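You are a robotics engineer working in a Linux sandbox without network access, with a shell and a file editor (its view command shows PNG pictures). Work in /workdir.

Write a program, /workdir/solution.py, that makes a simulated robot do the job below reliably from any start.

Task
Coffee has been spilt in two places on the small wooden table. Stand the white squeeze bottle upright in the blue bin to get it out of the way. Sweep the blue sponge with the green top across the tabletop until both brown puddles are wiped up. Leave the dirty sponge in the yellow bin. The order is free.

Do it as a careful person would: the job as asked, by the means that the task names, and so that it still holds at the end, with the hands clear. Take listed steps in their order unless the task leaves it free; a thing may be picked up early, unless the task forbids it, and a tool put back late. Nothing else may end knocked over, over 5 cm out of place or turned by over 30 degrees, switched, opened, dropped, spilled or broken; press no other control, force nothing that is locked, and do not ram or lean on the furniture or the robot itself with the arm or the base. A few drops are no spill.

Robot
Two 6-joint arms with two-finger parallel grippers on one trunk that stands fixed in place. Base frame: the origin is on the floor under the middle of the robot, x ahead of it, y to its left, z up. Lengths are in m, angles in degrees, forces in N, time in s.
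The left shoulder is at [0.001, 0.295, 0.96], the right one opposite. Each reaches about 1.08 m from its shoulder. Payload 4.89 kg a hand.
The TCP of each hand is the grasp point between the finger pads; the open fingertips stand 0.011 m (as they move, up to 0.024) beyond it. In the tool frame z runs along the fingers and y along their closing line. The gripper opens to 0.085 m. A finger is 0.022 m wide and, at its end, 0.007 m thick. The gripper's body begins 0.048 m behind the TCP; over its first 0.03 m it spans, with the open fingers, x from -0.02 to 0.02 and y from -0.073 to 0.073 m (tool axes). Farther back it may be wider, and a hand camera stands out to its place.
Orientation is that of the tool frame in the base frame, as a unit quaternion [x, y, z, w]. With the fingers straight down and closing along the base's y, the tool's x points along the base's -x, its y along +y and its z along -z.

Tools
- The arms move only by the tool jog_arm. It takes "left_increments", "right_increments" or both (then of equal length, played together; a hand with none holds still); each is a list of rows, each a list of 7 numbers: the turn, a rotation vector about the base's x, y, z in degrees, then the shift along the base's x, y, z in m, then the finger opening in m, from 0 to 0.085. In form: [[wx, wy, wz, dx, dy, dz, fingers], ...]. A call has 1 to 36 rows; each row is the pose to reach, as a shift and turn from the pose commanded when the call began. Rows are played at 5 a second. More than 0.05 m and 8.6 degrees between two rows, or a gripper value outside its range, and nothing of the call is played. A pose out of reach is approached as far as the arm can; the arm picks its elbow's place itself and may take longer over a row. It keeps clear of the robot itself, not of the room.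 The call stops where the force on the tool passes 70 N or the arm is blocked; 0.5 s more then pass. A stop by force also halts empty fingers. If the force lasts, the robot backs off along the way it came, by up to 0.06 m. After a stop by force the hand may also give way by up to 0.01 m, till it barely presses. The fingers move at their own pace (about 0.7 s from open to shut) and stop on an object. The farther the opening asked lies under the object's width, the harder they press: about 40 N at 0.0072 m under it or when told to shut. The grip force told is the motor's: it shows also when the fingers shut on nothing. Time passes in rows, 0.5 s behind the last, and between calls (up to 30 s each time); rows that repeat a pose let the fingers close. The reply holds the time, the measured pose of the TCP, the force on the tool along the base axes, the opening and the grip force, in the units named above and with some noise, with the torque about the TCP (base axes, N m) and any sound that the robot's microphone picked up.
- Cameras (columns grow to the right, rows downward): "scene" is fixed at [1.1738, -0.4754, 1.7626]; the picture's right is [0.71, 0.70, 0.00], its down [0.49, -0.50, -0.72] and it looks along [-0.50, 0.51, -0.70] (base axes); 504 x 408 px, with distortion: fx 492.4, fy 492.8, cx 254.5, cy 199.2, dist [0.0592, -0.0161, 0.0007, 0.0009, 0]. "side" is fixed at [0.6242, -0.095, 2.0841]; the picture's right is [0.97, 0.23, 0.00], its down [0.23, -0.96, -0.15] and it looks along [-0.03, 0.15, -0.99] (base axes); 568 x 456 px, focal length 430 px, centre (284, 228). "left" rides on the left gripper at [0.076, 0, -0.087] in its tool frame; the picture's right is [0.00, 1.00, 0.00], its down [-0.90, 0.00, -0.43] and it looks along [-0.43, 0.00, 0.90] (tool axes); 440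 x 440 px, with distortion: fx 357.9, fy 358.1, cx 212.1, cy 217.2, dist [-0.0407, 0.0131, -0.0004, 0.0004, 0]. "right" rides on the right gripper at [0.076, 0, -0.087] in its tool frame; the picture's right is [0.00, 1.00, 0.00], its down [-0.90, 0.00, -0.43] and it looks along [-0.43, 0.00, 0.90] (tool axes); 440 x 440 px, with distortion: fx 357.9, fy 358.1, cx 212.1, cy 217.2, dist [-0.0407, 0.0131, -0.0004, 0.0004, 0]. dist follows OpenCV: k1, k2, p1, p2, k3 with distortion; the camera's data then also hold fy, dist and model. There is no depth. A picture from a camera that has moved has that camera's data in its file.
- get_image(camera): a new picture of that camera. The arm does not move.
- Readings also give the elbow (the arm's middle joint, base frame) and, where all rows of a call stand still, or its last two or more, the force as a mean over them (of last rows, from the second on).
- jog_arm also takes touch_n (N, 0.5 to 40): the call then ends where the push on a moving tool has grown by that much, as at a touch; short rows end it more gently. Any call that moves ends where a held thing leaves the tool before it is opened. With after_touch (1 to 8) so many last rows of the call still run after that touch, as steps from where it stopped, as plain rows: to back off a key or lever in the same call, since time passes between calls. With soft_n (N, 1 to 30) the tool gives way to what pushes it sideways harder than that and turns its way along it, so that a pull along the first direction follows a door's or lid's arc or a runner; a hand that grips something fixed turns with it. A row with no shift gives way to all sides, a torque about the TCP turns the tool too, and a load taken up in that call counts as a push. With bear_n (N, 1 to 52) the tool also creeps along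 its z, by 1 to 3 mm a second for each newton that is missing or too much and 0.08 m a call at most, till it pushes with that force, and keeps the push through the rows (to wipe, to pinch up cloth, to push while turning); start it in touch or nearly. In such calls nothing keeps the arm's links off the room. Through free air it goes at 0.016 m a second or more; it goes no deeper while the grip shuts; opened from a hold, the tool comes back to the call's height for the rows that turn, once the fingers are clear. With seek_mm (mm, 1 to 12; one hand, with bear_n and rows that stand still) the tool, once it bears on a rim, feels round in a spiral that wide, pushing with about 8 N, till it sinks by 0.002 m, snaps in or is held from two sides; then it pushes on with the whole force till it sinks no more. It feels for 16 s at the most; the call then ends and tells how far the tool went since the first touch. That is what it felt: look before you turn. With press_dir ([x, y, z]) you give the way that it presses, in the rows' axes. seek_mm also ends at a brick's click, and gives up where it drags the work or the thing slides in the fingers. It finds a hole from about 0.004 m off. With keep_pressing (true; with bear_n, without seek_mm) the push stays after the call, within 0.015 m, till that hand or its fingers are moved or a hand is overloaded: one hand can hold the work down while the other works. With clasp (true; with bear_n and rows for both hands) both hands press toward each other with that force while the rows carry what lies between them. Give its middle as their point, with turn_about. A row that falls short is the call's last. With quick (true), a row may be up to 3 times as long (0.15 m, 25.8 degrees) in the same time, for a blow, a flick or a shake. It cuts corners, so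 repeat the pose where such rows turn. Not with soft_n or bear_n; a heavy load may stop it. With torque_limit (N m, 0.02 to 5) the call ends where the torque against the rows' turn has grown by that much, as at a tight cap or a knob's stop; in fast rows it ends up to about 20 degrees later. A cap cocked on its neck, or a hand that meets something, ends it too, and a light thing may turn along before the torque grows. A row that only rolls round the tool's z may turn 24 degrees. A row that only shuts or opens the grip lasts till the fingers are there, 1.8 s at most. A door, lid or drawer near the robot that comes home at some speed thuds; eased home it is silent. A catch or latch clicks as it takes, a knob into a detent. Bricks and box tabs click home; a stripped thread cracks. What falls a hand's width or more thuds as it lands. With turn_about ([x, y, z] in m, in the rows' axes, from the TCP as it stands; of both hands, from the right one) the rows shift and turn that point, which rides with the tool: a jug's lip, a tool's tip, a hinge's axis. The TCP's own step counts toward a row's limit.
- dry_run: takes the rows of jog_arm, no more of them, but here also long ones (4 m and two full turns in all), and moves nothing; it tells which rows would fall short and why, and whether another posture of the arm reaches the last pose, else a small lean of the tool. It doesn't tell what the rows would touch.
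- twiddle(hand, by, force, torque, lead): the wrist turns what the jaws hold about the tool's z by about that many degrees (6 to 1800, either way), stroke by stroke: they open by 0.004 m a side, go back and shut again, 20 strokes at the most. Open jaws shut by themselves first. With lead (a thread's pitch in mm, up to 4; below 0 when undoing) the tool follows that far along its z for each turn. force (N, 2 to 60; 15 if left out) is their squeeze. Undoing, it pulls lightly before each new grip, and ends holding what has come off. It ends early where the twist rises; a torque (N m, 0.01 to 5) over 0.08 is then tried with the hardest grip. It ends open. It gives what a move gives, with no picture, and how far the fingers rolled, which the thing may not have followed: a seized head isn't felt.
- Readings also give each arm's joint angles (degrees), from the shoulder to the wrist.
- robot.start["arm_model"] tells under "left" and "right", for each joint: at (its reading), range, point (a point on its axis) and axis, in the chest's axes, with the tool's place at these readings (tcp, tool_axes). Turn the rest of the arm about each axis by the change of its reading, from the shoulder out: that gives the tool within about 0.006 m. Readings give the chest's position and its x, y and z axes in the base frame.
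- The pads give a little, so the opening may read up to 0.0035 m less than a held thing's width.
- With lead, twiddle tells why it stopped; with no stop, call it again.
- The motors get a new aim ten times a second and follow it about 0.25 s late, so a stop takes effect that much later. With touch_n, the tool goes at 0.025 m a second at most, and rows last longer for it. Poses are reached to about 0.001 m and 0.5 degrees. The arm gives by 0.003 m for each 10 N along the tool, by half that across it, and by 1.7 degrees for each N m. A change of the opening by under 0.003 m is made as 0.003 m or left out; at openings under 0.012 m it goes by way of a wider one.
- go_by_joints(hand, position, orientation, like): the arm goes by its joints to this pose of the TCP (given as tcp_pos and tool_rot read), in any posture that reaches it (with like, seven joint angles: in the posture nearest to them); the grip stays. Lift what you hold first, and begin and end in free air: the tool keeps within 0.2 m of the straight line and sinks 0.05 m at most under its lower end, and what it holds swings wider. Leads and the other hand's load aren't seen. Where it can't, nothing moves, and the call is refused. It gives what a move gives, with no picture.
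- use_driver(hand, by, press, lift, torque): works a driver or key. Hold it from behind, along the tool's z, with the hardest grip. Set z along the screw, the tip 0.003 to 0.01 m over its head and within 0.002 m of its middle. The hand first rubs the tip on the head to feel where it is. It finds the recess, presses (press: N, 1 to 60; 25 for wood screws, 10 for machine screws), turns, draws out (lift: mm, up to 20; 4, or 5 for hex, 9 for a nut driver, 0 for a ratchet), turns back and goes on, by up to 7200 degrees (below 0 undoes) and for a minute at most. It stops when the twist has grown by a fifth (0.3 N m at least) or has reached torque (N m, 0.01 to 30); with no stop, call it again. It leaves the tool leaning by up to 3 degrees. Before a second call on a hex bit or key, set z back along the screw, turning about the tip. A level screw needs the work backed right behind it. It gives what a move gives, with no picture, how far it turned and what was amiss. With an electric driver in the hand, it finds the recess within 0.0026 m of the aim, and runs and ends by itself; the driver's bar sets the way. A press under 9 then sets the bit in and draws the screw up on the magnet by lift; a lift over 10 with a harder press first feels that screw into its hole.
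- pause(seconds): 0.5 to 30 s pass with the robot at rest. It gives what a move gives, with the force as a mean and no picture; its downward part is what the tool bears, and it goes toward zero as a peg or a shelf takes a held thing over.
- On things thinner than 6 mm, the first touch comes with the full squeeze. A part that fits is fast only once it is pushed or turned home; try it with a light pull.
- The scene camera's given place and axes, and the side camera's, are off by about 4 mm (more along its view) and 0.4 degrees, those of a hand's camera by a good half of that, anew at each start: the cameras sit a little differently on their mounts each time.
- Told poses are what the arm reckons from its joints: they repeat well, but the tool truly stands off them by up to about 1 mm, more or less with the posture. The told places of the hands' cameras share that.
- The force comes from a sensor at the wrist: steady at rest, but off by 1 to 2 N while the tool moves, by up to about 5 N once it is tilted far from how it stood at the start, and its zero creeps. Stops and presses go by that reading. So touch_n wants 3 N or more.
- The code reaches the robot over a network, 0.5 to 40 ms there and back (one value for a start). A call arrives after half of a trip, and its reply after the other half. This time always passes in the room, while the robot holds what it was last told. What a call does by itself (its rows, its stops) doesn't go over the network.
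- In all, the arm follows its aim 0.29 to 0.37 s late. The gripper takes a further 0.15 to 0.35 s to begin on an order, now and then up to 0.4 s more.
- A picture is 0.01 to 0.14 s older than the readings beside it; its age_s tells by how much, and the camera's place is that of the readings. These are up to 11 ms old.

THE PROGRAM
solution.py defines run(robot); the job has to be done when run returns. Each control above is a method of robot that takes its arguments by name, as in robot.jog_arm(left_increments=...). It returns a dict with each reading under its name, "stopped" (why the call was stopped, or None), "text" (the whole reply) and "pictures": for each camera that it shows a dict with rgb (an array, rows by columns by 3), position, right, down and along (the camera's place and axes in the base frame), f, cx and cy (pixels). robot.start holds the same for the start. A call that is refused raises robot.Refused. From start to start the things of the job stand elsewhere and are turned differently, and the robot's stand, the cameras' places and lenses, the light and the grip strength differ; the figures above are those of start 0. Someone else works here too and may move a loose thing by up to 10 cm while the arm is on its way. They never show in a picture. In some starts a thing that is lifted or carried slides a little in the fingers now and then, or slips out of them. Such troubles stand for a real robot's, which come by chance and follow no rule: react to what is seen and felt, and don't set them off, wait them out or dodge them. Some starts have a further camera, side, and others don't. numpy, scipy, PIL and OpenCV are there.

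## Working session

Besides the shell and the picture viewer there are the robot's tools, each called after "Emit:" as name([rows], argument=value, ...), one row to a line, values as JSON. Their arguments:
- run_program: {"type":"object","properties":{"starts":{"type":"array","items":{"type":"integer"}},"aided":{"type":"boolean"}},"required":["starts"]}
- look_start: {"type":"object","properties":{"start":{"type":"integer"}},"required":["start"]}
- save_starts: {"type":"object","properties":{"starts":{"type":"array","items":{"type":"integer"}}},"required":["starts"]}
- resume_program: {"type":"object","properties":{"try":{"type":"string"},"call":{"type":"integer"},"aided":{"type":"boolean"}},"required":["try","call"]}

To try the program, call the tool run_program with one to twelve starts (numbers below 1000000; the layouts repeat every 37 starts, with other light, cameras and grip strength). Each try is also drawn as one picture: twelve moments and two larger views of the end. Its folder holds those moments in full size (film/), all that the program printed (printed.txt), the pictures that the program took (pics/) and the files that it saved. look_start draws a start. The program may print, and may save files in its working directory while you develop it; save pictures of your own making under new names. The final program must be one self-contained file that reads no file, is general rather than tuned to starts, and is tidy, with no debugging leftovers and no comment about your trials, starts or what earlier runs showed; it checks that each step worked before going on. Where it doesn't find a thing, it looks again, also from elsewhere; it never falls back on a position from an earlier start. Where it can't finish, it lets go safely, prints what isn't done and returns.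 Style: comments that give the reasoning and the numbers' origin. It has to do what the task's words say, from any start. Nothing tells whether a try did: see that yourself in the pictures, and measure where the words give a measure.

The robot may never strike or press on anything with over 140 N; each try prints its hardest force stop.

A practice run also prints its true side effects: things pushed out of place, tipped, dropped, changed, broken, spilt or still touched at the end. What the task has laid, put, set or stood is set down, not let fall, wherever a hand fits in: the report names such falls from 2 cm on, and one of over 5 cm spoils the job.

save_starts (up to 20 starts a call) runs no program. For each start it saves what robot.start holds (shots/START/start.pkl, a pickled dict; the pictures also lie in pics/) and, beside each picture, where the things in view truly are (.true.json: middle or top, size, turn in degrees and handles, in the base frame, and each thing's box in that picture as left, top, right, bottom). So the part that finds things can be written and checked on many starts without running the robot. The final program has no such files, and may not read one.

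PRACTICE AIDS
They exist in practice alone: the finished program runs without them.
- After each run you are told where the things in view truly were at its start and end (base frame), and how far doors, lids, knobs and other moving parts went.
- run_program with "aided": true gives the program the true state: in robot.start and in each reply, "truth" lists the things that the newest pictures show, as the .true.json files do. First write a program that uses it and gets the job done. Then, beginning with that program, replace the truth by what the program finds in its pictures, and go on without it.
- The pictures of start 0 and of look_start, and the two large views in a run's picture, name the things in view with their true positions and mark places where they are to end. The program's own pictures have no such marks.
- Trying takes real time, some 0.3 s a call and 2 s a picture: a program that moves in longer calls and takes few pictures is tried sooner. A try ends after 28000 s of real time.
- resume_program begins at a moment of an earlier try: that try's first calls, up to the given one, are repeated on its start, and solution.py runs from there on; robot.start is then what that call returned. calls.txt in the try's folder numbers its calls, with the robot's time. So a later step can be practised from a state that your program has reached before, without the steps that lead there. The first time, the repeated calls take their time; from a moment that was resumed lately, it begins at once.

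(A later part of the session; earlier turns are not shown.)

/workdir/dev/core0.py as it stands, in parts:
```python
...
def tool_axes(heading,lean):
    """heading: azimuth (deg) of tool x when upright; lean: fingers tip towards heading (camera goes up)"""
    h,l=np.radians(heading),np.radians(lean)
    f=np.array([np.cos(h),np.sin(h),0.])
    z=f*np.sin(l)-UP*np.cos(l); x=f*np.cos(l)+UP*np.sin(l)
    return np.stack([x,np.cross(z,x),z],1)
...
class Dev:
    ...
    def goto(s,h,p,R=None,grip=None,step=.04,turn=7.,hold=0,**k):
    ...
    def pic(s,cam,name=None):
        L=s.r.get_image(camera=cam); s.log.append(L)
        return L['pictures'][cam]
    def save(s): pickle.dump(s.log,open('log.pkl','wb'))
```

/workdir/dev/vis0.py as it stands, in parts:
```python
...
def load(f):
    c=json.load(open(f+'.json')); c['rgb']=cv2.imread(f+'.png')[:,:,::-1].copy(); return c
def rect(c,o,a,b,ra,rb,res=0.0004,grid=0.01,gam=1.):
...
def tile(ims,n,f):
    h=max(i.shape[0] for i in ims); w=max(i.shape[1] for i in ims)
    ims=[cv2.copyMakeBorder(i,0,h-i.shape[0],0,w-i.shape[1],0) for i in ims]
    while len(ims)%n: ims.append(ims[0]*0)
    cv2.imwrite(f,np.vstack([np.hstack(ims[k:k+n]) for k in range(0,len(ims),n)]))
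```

View /workdir/dev/v.png

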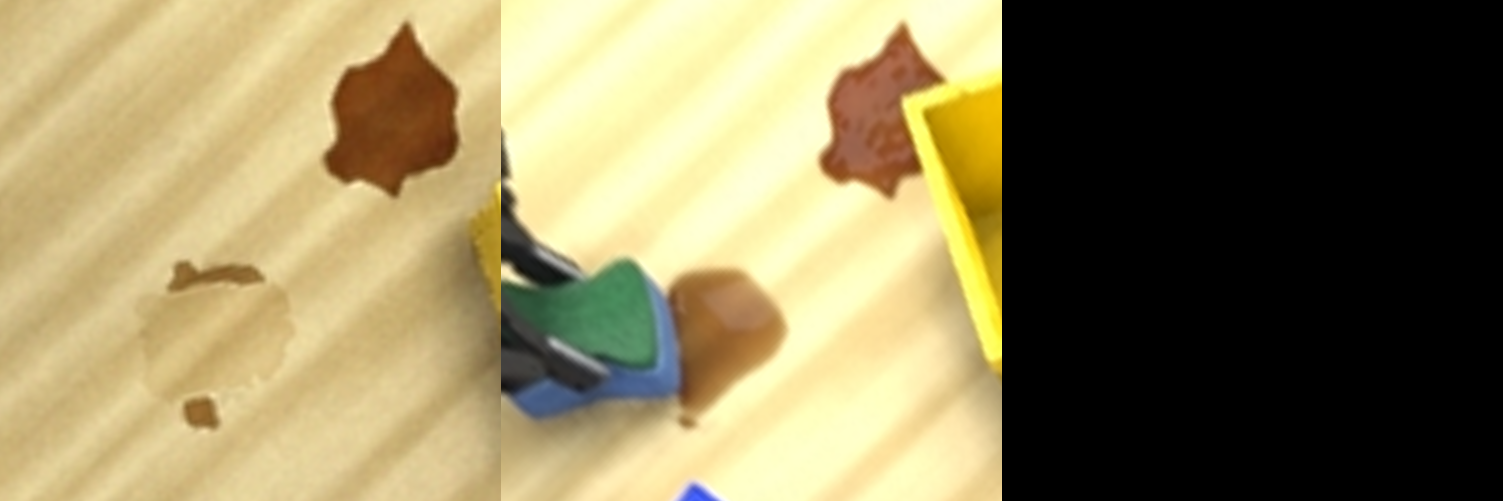

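Emit:
run_program(starts=[0,5], aided=true)

```text
start 0: the program ran to its end; ended at 31 s after 21 calls; force stops 0; side effects: bench sponge was laid on the spill, not wiped over it; picture: runs/005_start0/film.png
truly, at the start (base frame, m): squeeze bottle middle [0.41, -0.023, 1.0], turned 88.0 degrees; parts bin middle [0.793, -0.181, 0.955], turned 54.0 degrees; sponge middle [0.517, -0.108, 0.916]; reject cell bin middle [0.997, 0.101, 0.945], turned -161.0 degrees
truly, at the end (base frame, m): squeeze bottle middle [0.794, -0.18, 1.004], turned 73.0 degrees; parts bin middle [0.793, -0.181, 0.955], turned 54.0 degrees; sponge middle [0.517, -0.108, 0.916]; reject cell bin middle [0.997, 0.101, 0.945], turned -161.0 degrees
t 2.5 left pos [0.5502, 0.4002, 1.2504] F [0.8, 0.5, 0.2] T [-0.09, 0.1, -0.01] w 0.0851 gf 0.1 stop None
t 5.5 right pos [0.3327, -0.0773, 1.1488] F [2.2, -2.6, -1.5] T [0.26, -0.02, 0.38] w 0.0851 gf 0.1 stop None
t 6.6 right pos [0.3328, -0.0775, 1.0986] F [2.8, -2.3, -1.7] T [0.26, -0.03, 0.39] w 0.0851 gf 0.1 stop None
t 10.0 right pos [0.4102, -0.0229, 1.0639] F [2.0, -2.3, -1.5] T [0.25, -0.06, 0.31] w 0.0851 gf 0.1 stop None
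t 13.0 right pos [0.4102, -0.023, 1.064] F [1.4, -2.4, -1.0] T [0.24, -0.03, 0.25] w 0.0312 gf 39.9 stop None
t 14.9 right pos [0.4102, -0.0226, 1.0844] F [1.8, -1.9, -4.2] T [0.28, -0.15, 0.25] w 0.0312 gf 38.8 stop None
TRUTH [{'name': 'squeeze bottle', 'centre': [0.41, -0.022, 1.02], 'size': [0.068, 0.068, 0.2], 'yaw': 88.0, 'tilt': 0, 'foot_top_z': [0.92, 1.121]}]
t 17.6 right pos [0.4101, -0.0233, 1.204] F [2.2, -2.3, -3.8] T [0.28, -0.09, 0.32] w 0.0312 gf 39.7 stop None
TRUTH [{'name': 'squeeze bottle', 'centre': [0.41, -0.023, 1.14], 'size': [0.068, 0.068, 0.2], 'yaw': 88.0, 'tilt': 0, 'foot_top_z': [1.04, 1.24]}]
t 21.0 right pos [0.7933, -0.1809, 1.1998] F [1.1, -2.4, -3.7] T [0.18, -0.15, 0.25] w 0.0312 gf 40.1 stop None
TRUTH [{'name': 'squeeze bottle', 'centre': [0.794, -0.18, 1.136], 'size': [0.068, 0.068, 0.2], 'yaw': 73.0, 'tilt': 0, 'foot_top_z': [1.036, 1.236]}]
t 23.1 right pos [0.7935, -0.1811, 1.1194] F [1.6, -2.2, -3.2] T [0.16, -0.07, 0.25] w 0.0312 gf 39.7 stop None
t 27.8 right pos [0.7934, -0.1811, 1.068] F [1.8, -2.9, -1.3] T [0.23, -0.07, 0.32] w 0.0312 gf 39.6 stop stopped in row 21 (right hand): the force on the tool changed by as much as was asked; the commanded pose now lies on the row's line, as far along as the tool got
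TRUTH [{'name': 'squeeze bottle', 'centre': [0.794, -0.18, 1.004], 'size': [0.068, 0.068, 0.2], 'yaw': 73.0, 'tilt': 0, 'foot_top_z': [0.904, 1.104]}]
t 29.5 right pos [0.7934, -0.1811, 1.068] F [1.6, -2.9, -1.2] T [0.18, -0.03, 0.33] w 0.0847 gf 0.1 stop None
t 31.3 right pos [0.7054, -0.2133, 1.1019] F [1.6, -2.7, -2.0] T [0.19, -0.14, 0.32] w 0.0847 gf 0.1 stop None
TRUTH [{'name': 'squeeze bottle', 'centre': [0.794, -0.18, 1.004], 'size': [0.068, 0.068, 0.2], 'yaw': 73.0, 'tilt': 0, 'foot_top_z': [0.904, 1.104]}]

start 5: the program ran to its end; ended at 31 s after 21 calls; force stops 0; side effects: bench sponge was laid on the spill, not wiped over it; picture: runs/005_start5/film.png
truly, at the start (base frame, m): squeeze bottle middle [0.547, -0.06, 1.0], turned 146.0 degrees; parts bin middle [0.807, -0.148, 0.955], turned 137.0 degrees; sponge middle [0.708, -0.259, 0.916]; reject cell bin middle [1.021, 0.019, 0.945], turned 147.0 degrees
truly, at the end (base frame, m): squeeze bottle middle [0.806, -0.148, 1.004], turned 131.0 degrees; parts bin middle [0.807, -0.148, 0.955], turned 137.0 degrees; sponge middle [0.708, -0.259, 0.916]; reject cell bin middle [1.021, 0.019, 0.945], turned 147.0 degrees
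t 2.3 left pos [0.5495, 0.3999, 1.2502] F [0.3, -1.0, 0.0] T [0.14, 0.05, -0.01] w 0.0851 gf 0.1 stop None
t 5.3 right pos [0.4693, -0.1143, 1.1485] F [4.2, -2.4, -0.4] T [0.21, 0.23, 0.65] w 0.0851 gf 0.0 stop None
t 6.3 right pos [0.4696, -0.1145, 1.0977] F [4.8, -2.4, -0.8] T [0.23, 0.23, 0.69] w 0.0851 gf 0.1 stop None
t 9.8 right pos [0.5469, -0.0601, 1.0642] F [4.3, -3.1, -0.5] T [0.24, 0.22, 0.74] w 0.0851 gf 0.0 stop None
t 12.9 right pos [0.5469, -0.0601, 1.0642] F [4.6, -3.4, -0.5] T [0.28, 0.24, 0.76] w 0.0311 gf 24.2 stop None
t 14.7 right pos [0.5474, -0.06, 1.0841] F [4.4, -3.0, -2.8] T [0.28, 0.18, 0.71] w 0.0311 gf 24.5 stop None
TRUTH [{'name': 'squeeze bottle', 'centre': [0.547, -0.06, 1.02], 'size': [0.068, 0.068, 0.2], 'yaw': 146.0, 'tilt': 0, 'foot_top_z': [0.92, 1.12]}]
t 17.4 right pos [0.5465, -0.06, 1.2036] F [4.4, -2.7, -2.7] T [0.26, 0.18, 0.69] w 0.0311 gf 24.3 stop None
TRUTH [{'name': 'squeeze bottle', 'centre': [0.546, -0.06, 1.14], 'size': [0.068, 0.068, 0.2], 'yaw': 146.0, 'tilt': 0, 'foot_top_z': [1.039, 1.24]}]
t 20.1 right pos [0.807, -0.1479, 1.1999] F [4.5, -2.7, -2.3] T [0.2, 0.23, 0.61] w 0.0311 gf 24.1 stop None
TRUTH [{'name': 'squeeze bottle', 'centre': [0.807, -0.147, 1.136], 'size': [0.068, 0.068, 0.2], 'yaw': 131.0, 'tilt': 0, 'foot_top_z': [1.036, 1.236]}]
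t 22.2 right pos [0.8071, -0.148, 1.1203] F [5.4, -1.9, -1.8] T [0.15, 0.33, 0.57] w 0.0311 gf 24.6 stop None
t 26.9 right pos [0.8073, -0.1482, 1.0681] F [4.3, -2.1, 0.5] T [0.18, 0.24, 0.53] w 0.0311 gf 24.3 stop stopped in row 21 (right hand): the force on the tool changed by as much as was asked; the commanded pose now lies on the row's line, as far along as the tool got
TRUTH [{'name': 'squeeze bottle', 'centre': [0.807, -0.148, 1.004], 'size': [0.068, 0.068, 0.2], 'yaw': 131.0, 'tilt': 0, 'foot_top_z': [0.904, 1.104]}]
t 28.6 right pos [0.8072, -0.1483, 1.0679] F [4.5, -2.1, -0.3] T [0.18, 0.25, 0.56] w 0.0851 gf 0.1 stop None
t 30.5 right pos [0.7188, -0.1799, 1.1018] F [4.8, -2.5, -1.4] T [0.24, 0.13, 0.6] w 0.0851 gf 0.0 stop None
TRUTH [{'name': 'squeeze bottle', 'centre': [0.806, -0.148, 1.004], 'size': [0.068, 0.068, 0.2], 'yaw': 131.0, 'tilt': 0, 'foot_top_z': [0.904, 1.104]}]
```

```bash
cd /workdir; cat > dev/e4.py <<'E'
def run(robot):
    d=Dev(robot)
    import io,contextlib
    def tr(n='bottle'):
        d.pic('scene'); T=[t for t in d.log[-1]['truth'] if n in t['name']][0]
        return T
    def g(*a,**k):
        with contextlib.redirect_stdout(io.StringIO()): return d.goto(*a,**k)
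    g('left',[0.55,0.4,1.25],tool_axes(180,0))
    T=tr(); f=np.array([np.cos(np.radians(35)),np.sin(np.radians(35)),0])
    # feel the shoulder with vertical fingers at several openings
    b=np.array(T['centre']); R=tool_axes(215,0)
    for w in (0.036,0.05,0.062):
        g('right',[b[0],b[1],1.09+.04],R,grip=w,hold=3)
        g('right',[b[0],b[1],1.08],R,step=.01)
        L=g('right',[b[0],b[1],1.055],R,step=.002,touch_n=3)
        print('opening',w,L['right_tcp_pos'],L['right_ft_force'],L['stopped'] is not None)
    g('right',[b[0],b[1],1.16],R,grip=.085)
    for lean,s,h in ((55,0.007,0.169),(45,.009,.171),(20,0,.173),(70,.008,.165),(70,.008,.170),(55,0.007,0.174),(55,0,0.174)):
        R=tool_axes(215,-lean); z=R[:,2]
        b=np.array(T['centre'])-s*f; b[2]=0.9+h
        g('right',b-0.08*z,R,grip=.085)
        L0=g('right',b,R,step=.01,hold=3)
        L=g('right',b,R,grip=0.02,hold=5)
        print(lean,s,h,'F',L0['right_ft_force'],L['right_ft_force'],L['right_gripper_width'],L['right_grip_force'])
        L=g('right',b+[0,0,.03],R,hold=3); t=tr(); print('   up',L['stopped'],t['centre'],t['tilt'],L['right_gripper_width'])
        L=g('right',b+[0,0,.14],R,hold=8); t=tr(); print('   up',L['stopped'],t['centre'],t['tilt'],L['right_gripper_width'])
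        if L['stopped']: break
        g('right',b+[0,0,.012],R,step=.02)
        L=g('right',b-[0,0,.005],R,step=.003,touch_n=3); print('   down',L['right_tcp_pos'][2]-b[2])
        p,_=d.cmd['right']
        g('right',p,R,grip=.085,hold=4)
        g('right',p-0.08*z,R)
        T=tr()
E
cat dev/core0.py dev/e4.py > solution.py
```

```text
(no output)
```

Emit:
run_program(starts=[0,5], aided=true)

```text
start 0: the program ran to its end; ended at 67 s after 43 calls; force stops 1, the hardest at 85 N; side effects: far bottle tipped; far bottle was dropped, not set down; bench sponge was laid on the spill, not wiped over it; squeeze bottle was let fall 11 cm into its place; picture: runs/006_start0/film.png
truly, at the start (base frame, m): squeeze bottle middle [0.41, -0.023, 1.0], turned 88.0 degrees; parts bin middle [0.793, -0.181, 0.955], turned 54.0 degrees; sponge middle [0.517, -0.108, 0.916]; reject cell bin middle [0.997, 0.101, 0.945], turned -161.0 degrees
truly, at the end (base frame, m): squeeze bottle middle [0.536, 0.059, 0.935], turned 119.0 degrees; parts bin middle [0.793, -0.181, 0.955], turned 54.0 degrees; sponge middle [0.517, -0.108, 0.916]; reject cell bin middle [0.997, 0.101, 0.945], turned -161.0 degrees
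opening 0.036 [0.4102, -0.0231, 1.0679] [0.0, -0.2, 1.1] True
opening 0.05 [0.4103, -0.0228, 1.0661] [0.0, 0.1, 0.8] True
opening 0.062 [0.41, -0.0231, 1.0638] [-0.2, -0.1, 1.0] True
55 0.007 0.169 F [1.3, -1.9, -0.7] [1.4, -2.0, -0.6] 0.0315 39.3
   up stopped in row 4 (right hand): the held thing left the tool; the commanded pose is now the measured one [0.409, -0.015, 1.001] 2 0.0201
   up None [0.407, -0.013, 1.0] 0 0.0201
   down 0.0524
45 0.009 0.171 F [1.3, -1.7, -0.7] [1.5, -2.3, -0.9] 0.0315 39.4
   up None [0.407, -0.013, 1.03] 0 0.0315
   up None [0.407, -0.013, 1.14] 0 0.0315
   down -0.00019999999999997797
20 0 0.173 F [0.0, -1.2, 0.5] [0.6, -1.7, 0.5] 0.0315 40.3
   up None [0.407, -0.012, 1.03] 0 0.0315
   up stopped in row 4 (right hand): the held thing left the tool; the commanded pose is now the measured one [0.537, 0.059, 0.937] 92 0.0205

start 5: the program ran to its end; ended at 150 s after 96 calls; force stops 0; side effects: bench sponge was laid on the spill, not wiped over it; picture: runs/006_start5/film.png
truly, at the start (base frame, m): squeeze bottle middle [0.547, -0.06, 1.0], turned 146.0 degrees; parts bin middle [0.807, -0.148, 0.955], turned 137.0 degrees; sponge middle [0.708, -0.259, 0.916]; reject cell bin middle [1.021, 0.019, 0.945], turned 147.0 degrees
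truly, at the end (base frame, m): squeeze bottle middle [0.547, -0.059, 1.0], turned 145.0 degrees; parts bin middle [0.807, -0.148, 0.955], turned 137.0 degrees; sponge middle [0.708, -0.259, 0.916]; reject cell bin middle [1.021, 0.019, 0.945], turned 147.0 degrees
opening 0.036 [0.547, -0.06, 1.0681] [-0.4, -0.9, 3.2] True
opening 0.05 [0.5469, -0.0599, 1.066] [0.1, -0.7, -0.1] True
opening 0.062 [0.5471, -0.0602, 1.0634] [-0.3, -0.8, 1.4] True
55 0.007 0.169 F [3.7, -2.2, 0.4] [4.0, -2.6, 0.6] 0.0311 24.8
   up None [0.547, -0.059, 1.03] 0 0.0311
   up None [0.547, -0.06, 1.14] 0 0.0311
   down 0.00019999999999997797
45 0.009 0.171 F [2.1, -1.8, 0.3] [1.9, -2.1, 0.0] 0.0315 24.5
   up None [0.547, -0.06, 1.03] 0 0.0315
   up None [0.548, -0.06, 1.14] 0 0.0315
   down 0.000600000000000156
20 0 0.173 F [1.1, -1.6, -0.1] [1.4, -1.5, 0.0] 0.0315 24.7
   up None [0.548, -0.059, 1.03] 0 0.0315
   up None [0.547, -0.06, 1.14] 0 0.0315
   down 0.0
70 0.008 0.165 F [3.7, -2.4, -0.7] [3.9, -2.6, -0.7] 0.0311 24.7
   up None [0.547, -0.06, 1.03] 0 0.0311
   up None [0.547, -0.06, 1.14] 0 0.0311
   down 0.00029999999999996696
70 0.008 0.17 F [4.0, -2.6, -0.6] [4.1, -3.0, -0.4] 0.0311 24.8
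   up None [0.548, -0.059, 1.03] 1 0.0311
   up None [0.548, -0.06, 1.14] 1 0.0311
   down 9.999999999998899e-05
55 0.007 0.174 F [3.2, -2.0, -0.1] [3.7, -2.0, 0.8] 0.0315 25.2
   up None [0.547, -0.059, 1.03] 0 0.0315
   up None [0.547, -0.059, 1.14] 0 0.0315
   down 0.00019999999999997797
55 0 0.174 F [2.7, -2.4, 0.2] [2.9, -2.7, 0.2] 0.0311 25.0
   up None [0.546, -0.059, 1.031] 1 0.0311
   up None [0.546, -0.059, 1.141] 1 0.0311
   down -0.000500000000000167
```

```bash
cd /workdir; cat > dev/e5.py <<'E'
def run(robot):
    d=Dev(robot)
    import io,contextlib
    def tr(n='bottle'):
        d.pic('side'); T=[t for t in d.log[-1]['truth'] if n in t['name']][0]
        return T
    def g(*a,**k):
        with contextlib.redirect_stdout(io.StringIO()): return d.goto(*a,**k)
    g('left',[0.55,0.5,1.25],tool_axes(180,0))
    T=tr(); f=np.array([np.cos(np.radians(35)),np.sin(np.radians(35)),0])
    g('right',np.array(T['centre'])-.1*f+[0,0,.22],tool_axes(215,-60))
    for lean,s,h,w in ((70,0,.11,.06),)*4+((60,.008,.168,.02),)*3:
        R=tool_axes(215,-lean); z=R[:,2]
        b=np.array(T['centre'])-s*f; b[2]=0.9+h
        g('right',b-0.08*z,R,grip=.085)
        L0=g('right',b,R,step=.01,hold=3)
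        L=g('right',b,R,grip=w,hold=5)
        out=[h,L['right_gripper_width'],L['right_grip_force']]
        L=g('right',b+[0,0,.04],R,hold=3)
        for k in range(3):
            if L['stopped']: break
            L=g('right',b+[0,0,.04]+f*.06*((k+1)%2),R,hold=3,step=.02)
        if not L['stopped']: L=g('right',b+[0,0,.04],R,hold=3,step=.02)
        t=tr(); out+=[L['t'],'LOST' if L['stopped'] else 'held',(np.array(t['centre'])-L['right_tcp_pos']+[0,0,h-.1]).round(3).tolist(),t['tilt'],L['right_gripper_width']]
        print(*out)
        if t['tilt']>20: break
        if not L['stopped']: L=g('right',b-[0,0,.005],R,step=.004,touch_n=3)
        p,_=d.cmd['right']
        g('right',p,R,grip=.085,hold=4)
        g('right',p-0.08*z,R)
        T=tr()
E
cat dev/core0.py dev/e5.py > solution.py
```

```text
(no output)
```

Emit:
run_program(starts=[0,4,7,9,13,21], aided=true)

```text
start 0: the program ran to its end; ended at 122 s after 75 calls; force stops 0; side effects: far bottle tipped; bench sponge was laid on the spill, not wiped over it; picture: runs/007_start0/film.png
truly, at the start (base frame, m): squeeze bottle middle [0.41, -0.023, 1.0], turned 88.0 degrees; parts bin middle [0.793, -0.181, 0.955], turned 54.0 degrees; sponge middle [0.517, -0.108, 0.916]; reject cell bin middle [0.997, 0.101, 0.945], turned -161.0 degrees
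truly, at the end (base frame, m): squeeze bottle middle [0.478, 0.014, 1.006], turned 88.0 degrees; parts bin middle [0.793, -0.181, 0.955], turned 54.0 degrees; sponge middle [0.517, -0.108, 0.916]; reject cell bin middle [0.997, 0.101, 0.945], turned -161.0 degrees
0.11 0.0669 31.7 21.5 held [-0.0, 0.001, -0.007] 1 0.0665
0.11 0.0665 30.7 42.2 held [-0.0, 0.001, 0.0] 0 0.0665
0.11 0.0665 31.5 63.5 held [0.016, 0.013, -0.039] 2 0.0665
0.11 0.0669 31.2 83.0 held [0.0, 0.001, -0.0] 0 0.0669
0.168 0.0315 39.9 104.7 held [0.007, 0.006, -0.0] 0 0.0315
0.168 0.0315 39.8 122.3 LOST [0.058, 0.026, -0.035] 26 0.0205

start 4: the program ran to its end; ended at 159 s after 94 calls; force stops 0; side effects: bench sponge was laid on the spill, not wiped over it; picture: runs/007_start4/film.png
truly, at the start (base frame, m): squeeze bottle middle [0.452, 0.084, 1.0], turned 145.0 degrees; parts bin middle [0.827, -0.096, 0.955], turned -40.0 degrees; sponge middle [0.617, -0.217, 0.916]; reject cell bin middle [1.011, 0.02, 0.945], turned 46.0 degrees
truly, at the end (base frame, m): squeeze bottle middle [0.453, 0.084, 1.0], turned 143.0 degrees; parts bin middle [0.827, -0.096, 0.955], turned -40.0 degrees; sponge middle [0.617, -0.217, 0.916]; reject cell bin middle [1.011, 0.02, 0.945], turned 46.0 degrees
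0.11 0.0677 22.4 20.8 held [0.001, 0.0, -0.0] 0 0.0677
0.11 0.0677 22.8 42.8 held [-0.0, -0.0, 0.0] 0 0.0677
0.11 0.0677 22.5 64.8 held [0.001, 0.001, -0.0] 0 0.0677
0.11 0.0677 22.4 87.0 held [-0.0, -0.0, 0.0] 0 0.0677
0.168 0.0314 22.6 108.8 held [0.006, 0.004, 0.0] 0 0.0314
0.168 0.0314 23.1 130.4 held [0.007, 0.005, 0.0] 0 0.0314
0.168 0.0314 22.2 152.6 held [0.008, 0.005, 0.0] 0 0.0314

start 7: the program ran to its end; ended at 143 s after 89 calls; force stops 0; side effects: bench sponge was laid on the spill, not wiped over it; picture: runs/007_start7/film.png
truly, at the start (base frame, m): squeeze bottle middle [0.508, 0.132, 1.0], turned -55.0 degrees; parts bin middle [0.831, -0.06, 0.955], turned 45.0 degrees; sponge middle [0.651, -0.169, 0.916]; reject cell bin middle [1.023, 0.111, 0.945], turned 117.0 degrees
truly, at the end (base frame, m): squeeze bottle middle [0.512, 0.138, 1.0], turned -68.0 degrees; parts bin middle [0.831, -0.06, 0.955], turned 45.0 degrees; sponge middle [0.651, -0.169, 0.916]; reject cell bin middle [1.023, 0.111, 0.945], turned 117.0 degrees
0.11 0.0675 22.1 21.1 held [0.001, 0.002, -0.038] 1 0.0675
0.11 0.0675 21.3 40.7 held [0.0, 0.0, -0.0] 0 0.0675
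0.11 0.0675 21.9 62.2 held [-0.0, -0.0, 0.0] 0 0.0675
0.11 0.0675 22.0 83.9 held [0.001, 0.002, -0.041] 0 0.0669
0.168 0.0311 27.7 96.0 LOST [0.008, 0.005, -0.04] 0 0.0199
0.168 0.0311 27.9 115.0 held [0.007, 0.005, 0.0] 0 0.0311
0.168 0.0311 27.9 136.8 held [0.007, 0.004, -0.0] 0 0.0311

start 9: the program ran to its end; ended at 158 s after 94 calls; force stops 0; side effects: bench sponge was laid on the spill, not wiped over it; picture: runs/007_start9/film.png
truly, at the start (base frame, m): squeeze bottle middle [0.499, 0.07, 1.0], turned 153.0 degrees; parts bin middle [0.807, -0.03, 0.955], turned -42.0 degrees; sponge middle [0.603, -0.2, 0.916]; reject cell bin middle [1.029, 0.25, 0.945], turned 44.0 degrees
truly, at the end (base frame, m): squeeze bottle middle [0.5, 0.073, 1.0], turned 154.0 degrees; parts bin middle [0.807, -0.03, 0.955], turned -42.0 degrees; sponge middle [0.603, -0.2, 0.916]; reject cell bin middle [1.029, 0.25, 0.945], turned 44.0 degrees
0.11 0.0671 24.1 21.5 held [-0.001, -0.0, 0.0] 0 0.0671
0.11 0.0671 24.0 42.8 held [0.001, 0.001, 0.0] 0 0.0671
0.11 0.0671 24.4 64.4 held [0.001, 0.0, -0.0] 0 0.0671
0.11 0.0671 24.4 85.9 held [0.0, 0.0, -0.0] 0 0.0671
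0.168 0.0317 24.3 107.9 held [0.007, 0.005, 0.0] 0 0.0317
0.168 0.0319 25.0 129.5 held [0.006, 0.004, -0.0] 0 0.0319
0.168 0.0317 24.9 151.2 held [0.007, 0.005, 0.001] 0 0.0317

start 13: the program ran to its end; ended at 158 s after 94 calls; force stops 0; side effects: bench sponge was laid on the spill, not wiped over it; picture: runs/007_start13/film.png
truly, at the start (base frame, m): squeeze bottle middle [0.53, 0.052, 1.0], turned 96.0 degrees; parts bin middle [0.812, -0.108, 0.955], turned 135.0 degrees; sponge middle [0.697, -0.26, 0.916]; reject cell bin middle [1.022, 0.129, 0.945], turned 121.0 degrees
truly, at the end (base frame, m): squeeze bottle middle [0.53, 0.053, 1.0], turned 97.0 degrees; parts bin middle [0.812, -0.108, 0.955], turned 135.0 degrees; sponge middle [0.697, -0.26, 0.916]; reject cell bin middle [1.022, 0.129, 0.945], turned 121.0 degrees
0.11 0.0672 20.5 21.4 held [0.0, 0.0, -0.0] 0 0.0672
0.11 0.0672 20.5 42.8 held [0.001, 0.0, 0.0] 0 0.0672
0.11 0.0672 20.7 64.4 held [0.001, 0.0, -0.0] 0 0.0672
0.11 0.0672 20.3 86.0 held [-0.001, -0.0, -0.0] 0 0.0672
0.168 0.0315 20.4 108.1 held [0.007, 0.004, -0.0] 0 0.0315
0.168 0.0315 21.0 129.9 held [0.006, 0.005, -0.0] 0 0.0315
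0.168 0.0315 21.1 151.7 held [0.008, 0.005, -0.0] 0 0.0315

start 21: the program ran to its end; ended at 162 s after 94 calls; force stops 0; side effects: bench sponge was laid on the spill, not wiped over it; picture: runs/007_start21/film.png
truly, at the start (base frame, m): squeeze bottle middle [0.48, 0.057, 1.0], turned -25.0 degrees; parts bin middle [0.858, -0.059, 0.955], turned -43.0 degrees; sponge middle [0.751, -0.157, 0.916]; reject cell bin middle [1.022, 0.009, 0.945], turned -47.0 degrees
truly, at the end (base frame, m): squeeze bottle middle [0.482, 0.06, 1.0], turned -23.0 degrees; parts bin middle [0.858, -0.059, 0.955], turned -43.0 degrees; sponge middle [0.751, -0.157, 0.916]; reject cell bin middle [1.022, 0.009, 0.945], turned -47.0 degrees
0.11 0.0673 29.5 22.0 held [0.0, 0.001, 0.0] 0 0.0673
0.11 0.0667 29.4 44.2 held [0.001, 0.001, 0.0] 0 0.0667
0.11 0.0667 29.2 66.4 held [0.001, 0.001, -0.0] 0 0.0667
0.11 0.0667 29.2 88.6 held [-0.0, 0.001, 0.001] 0 0.0667
0.168 0.0316 30.1 111.2 held [0.006, 0.004, 0.0] 0 0.0316
0.168 0.0316 30.0 133.6 held [0.006, 0.005, 0.0] 0 0.0316
0.168 0.0316 30.0 156.1 held [0.006, 0.005, -0.0] 0 0.0316
```

```bash
cd /workdir; cat > dev/e6.py <<'E'
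def run(robot):
    d=Dev(robot)
    import io,contextlib
    def tr(n='sponge'):
        d.pic('side'); T=[t for t in d.log[-1]['truth'] if n in t['name']][0]
        return T
    def g(*a,**k):
        with contextlib.redirect_stdout(io.StringIO()): return d.goto(*a,**k)
    g('left',[0.7,0.3,1.2],tool_axes(90,0))
    g('left',[0.99,0.125,1.09],tool_axes(0,45)); d.pic('left')
    g('left',[0.5,0.5,1.25],tool_axes(90,0))
    g('right',[0.6,-0.3,1.2],tool_axes(90,0))
    g('right',[0.8,-0.08,1.13],tool_axes(45,25)); d.pic('right')
    R=tool_axes(85,40); z=R[:,2]; f=np.array([np.cos(np.radians(85)),np.sin(np.radians(85)),0])
    s=np.array([0.651,-0.169,0.933])-0.015*f
    g('right',s-.1*z+[0,0,.05],R)
    g('right',s-.08*z,R); d.pic('right')
    g('right',s,R,step=.01,hold=3)
    for w in (.07,.05,.04,.034):
        L=g('right',s,R,grip=w,hold=4); print(w,L['right_gripper_width'],L['right_grip_force'],L['right_ft_force'])
    d.pic('right')
    for dz in (.02,.008,.006,.004,.002,0,-.002,-.004,.02):
        L=g('right',s+[0,0,dz],R,hold=5); print(dz,L['right_tcp_pos'],L['right_ft_force'],L['right_grip_force'])
    print(tr()); d.pic('right')
    for k in range(10):
        L=g('right',s+[-.05*(k%2),0.1*(k%2),.06],R,hold=6,step=.02); t=tr()
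        print(L['t'],L['stopped'],(np.array(t['centre'])-L['right_tcp_pos']).round(3),t['top_z']-t['centre'][2],L['right_gripper_width'],L['right_grip_force'])
        if L['stopped']: break
    d.pic('right')
    d.save()
E
cat dev/core0.py dev/e6.py > solution.py
```

```text
(no output)
```

Emit:
run_program(starts=[7], aided=true)

```text
start 7: the program ran to its end; ended at 79 s after 48 calls; force stops 0; side effects: bench sponge is still touched; bench sponge was laid on the spill, not wiped over it; picture: runs/008_start7/film.png
truly, at the start (base frame, m): squeeze bottle middle [0.508, 0.132, 1.0], turned -55.0 degrees; parts bin middle [0.831, -0.06, 0.955], turned 45.0 degrees; sponge middle [0.651, -0.169, 0.916]; reject cell bin middle [1.023, 0.111, 0.945], turned 117.0 degrees
truly, at the end (base frame, m): squeeze bottle middle [0.508, 0.132, 1.0], turned -55.0 degrees; parts bin middle [0.831, -0.06, 0.955], turned 45.0 degrees; sponge middle [0.601, -0.066, 0.968]; reject cell bin middle [1.023, 0.111, 0.945], turned 117.0 degrees
0.07 0.07 0.0 [1.1, 0.6, 0.1]
0.05 0.0521 4.5 [0.6, 0.1, 2.8]
0.04 0.042 6.8 [0.7, -0.3, 4.1]
0.034 0.0364 8.8 [0.9, -0.2, 6.0]
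0.02 [0.6498, -0.1837, 0.953] [0.8, 0.9, -0.9] 6.8
0.008 [0.6497, -0.1838, 0.9415] [0.8, 1.4, 1.4] 7.2
0.006 [0.6498, -0.1838, 0.9396] [1.1, 1.4, 2.5] 7.1
0.004 [0.6497, -0.1841, 0.9381] [1.2, 1.7, 3.7] 7.5
0.002 [0.65, -0.1841, 0.9369] [0.6, 1.4, 5.1] 8.1
0 [0.6499, -0.1837, 0.9352] [0.2, 0.6, 6.7] 8.1
-0.002 [0.6502, -0.1841, 0.9339] [0.4, 1.2, 7.2] 9.0
-0.004 [0.6507, -0.1842, 0.9326] [0.2, 1.1, 9.3] 9.8
0.02 [0.6498, -0.1835, 0.9532] [1.0, 1.6, -0.5] 6.3
{'name': 'sponge', 'centre': [0.651, -0.165, 0.929], 'corners': [[0.68, -0.209, 0.919], [0.687, -0.125, 0.916], [0.624, -0.119, 0.916], [0.616, -0.203, 0.919]], 'top_z': 0.948}
51.0 None [ 0.001  0.019 -0.024] 0.019000000000000017 0.0356 6.9
54.1 None [ 0.002  0.018 -0.025] 0.020000000000000018 0.0356 6.3
57.2 None [ 0.002  0.018 -0.024] 0.019000000000000017 0.0356 6.7
60.3 None [ 0.001  0.018 -0.025] 0.020000000000000018 0.0356 6.6
63.4 None [ 0.002  0.019 -0.025] 0.020000000000000018 0.0356 6.0
66.5 None [ 0.001  0.019 -0.025] 0.020000000000000018 0.0356 5.9
69.6 None [ 0.001  0.019 -0.024] 0.019000000000000017 0.0356 6.5
72.7 None [ 0.001  0.019 -0.025] 0.020000000000000018 0.0356 6.8
75.8 None [ 0.002  0.019 -0.024] 0.019000000000000017 0.0356 5.9
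78.9 None [ 0.001  0.018 -0.025] 0.020000000000000018 0.0356 5.9
```

```bash
cd /workdir; ls runs/008_start7/pics/*_[lr]*.png; python3 - <<'E'
import sys,glob; sys.path.insert(0,'dev')
from vis0 import *
D='runs/008_start7/pics/'
L=sorted(glob.glob(D+'*left.png')); R=sorted(glob.glob(D+'*right.png'))
ims=[]
def ax(a): a=np.radians(a); return [np.cos(a),np.sin(a),0],[-np.sin(a),np.cos(a),0]
ims.append(rect(load(L[1][:-4]),[1.023,0.111,0.99],*ax(117),(-.1,.1),(-.09,.09),res=.00035))
ims.append(rect(load(R[1][:-4]),[0.831,-0.06,1.01],*ax(45),(-.1,.1),(-.09,.09),res=.00035,gam=.7))
ims.append(rect(load(R[2][:-4]),[0.651,-0.169,0.932],*ax(85),(-.1,.1),(-.09,.09),res=.00035))
ims.append(rect(load(L[1][:-4]),[1.023,0.111,0.904],*ax(117),(-.1,.1),(-.09,.09),res=.00035,grid=0))
ims+= [cv2.resize(cv2.imread(f),(514,514)) for f in R[3:5]]
tile(ims,3,'dev/v.png')
E
```

```text
runs/008_start7/pics/000_left.png
runs/008_start7/pics/000_right.png
runs/008_start7/pics/004_left.png
runs/008_start7/pics/009_right.png
runs/008_start7/pics/013_right.png
runs/008_start7/pics/021_right.png
runs/008_start7/pics/035_right.png
runs/008_start7/pics/061_right.png
```

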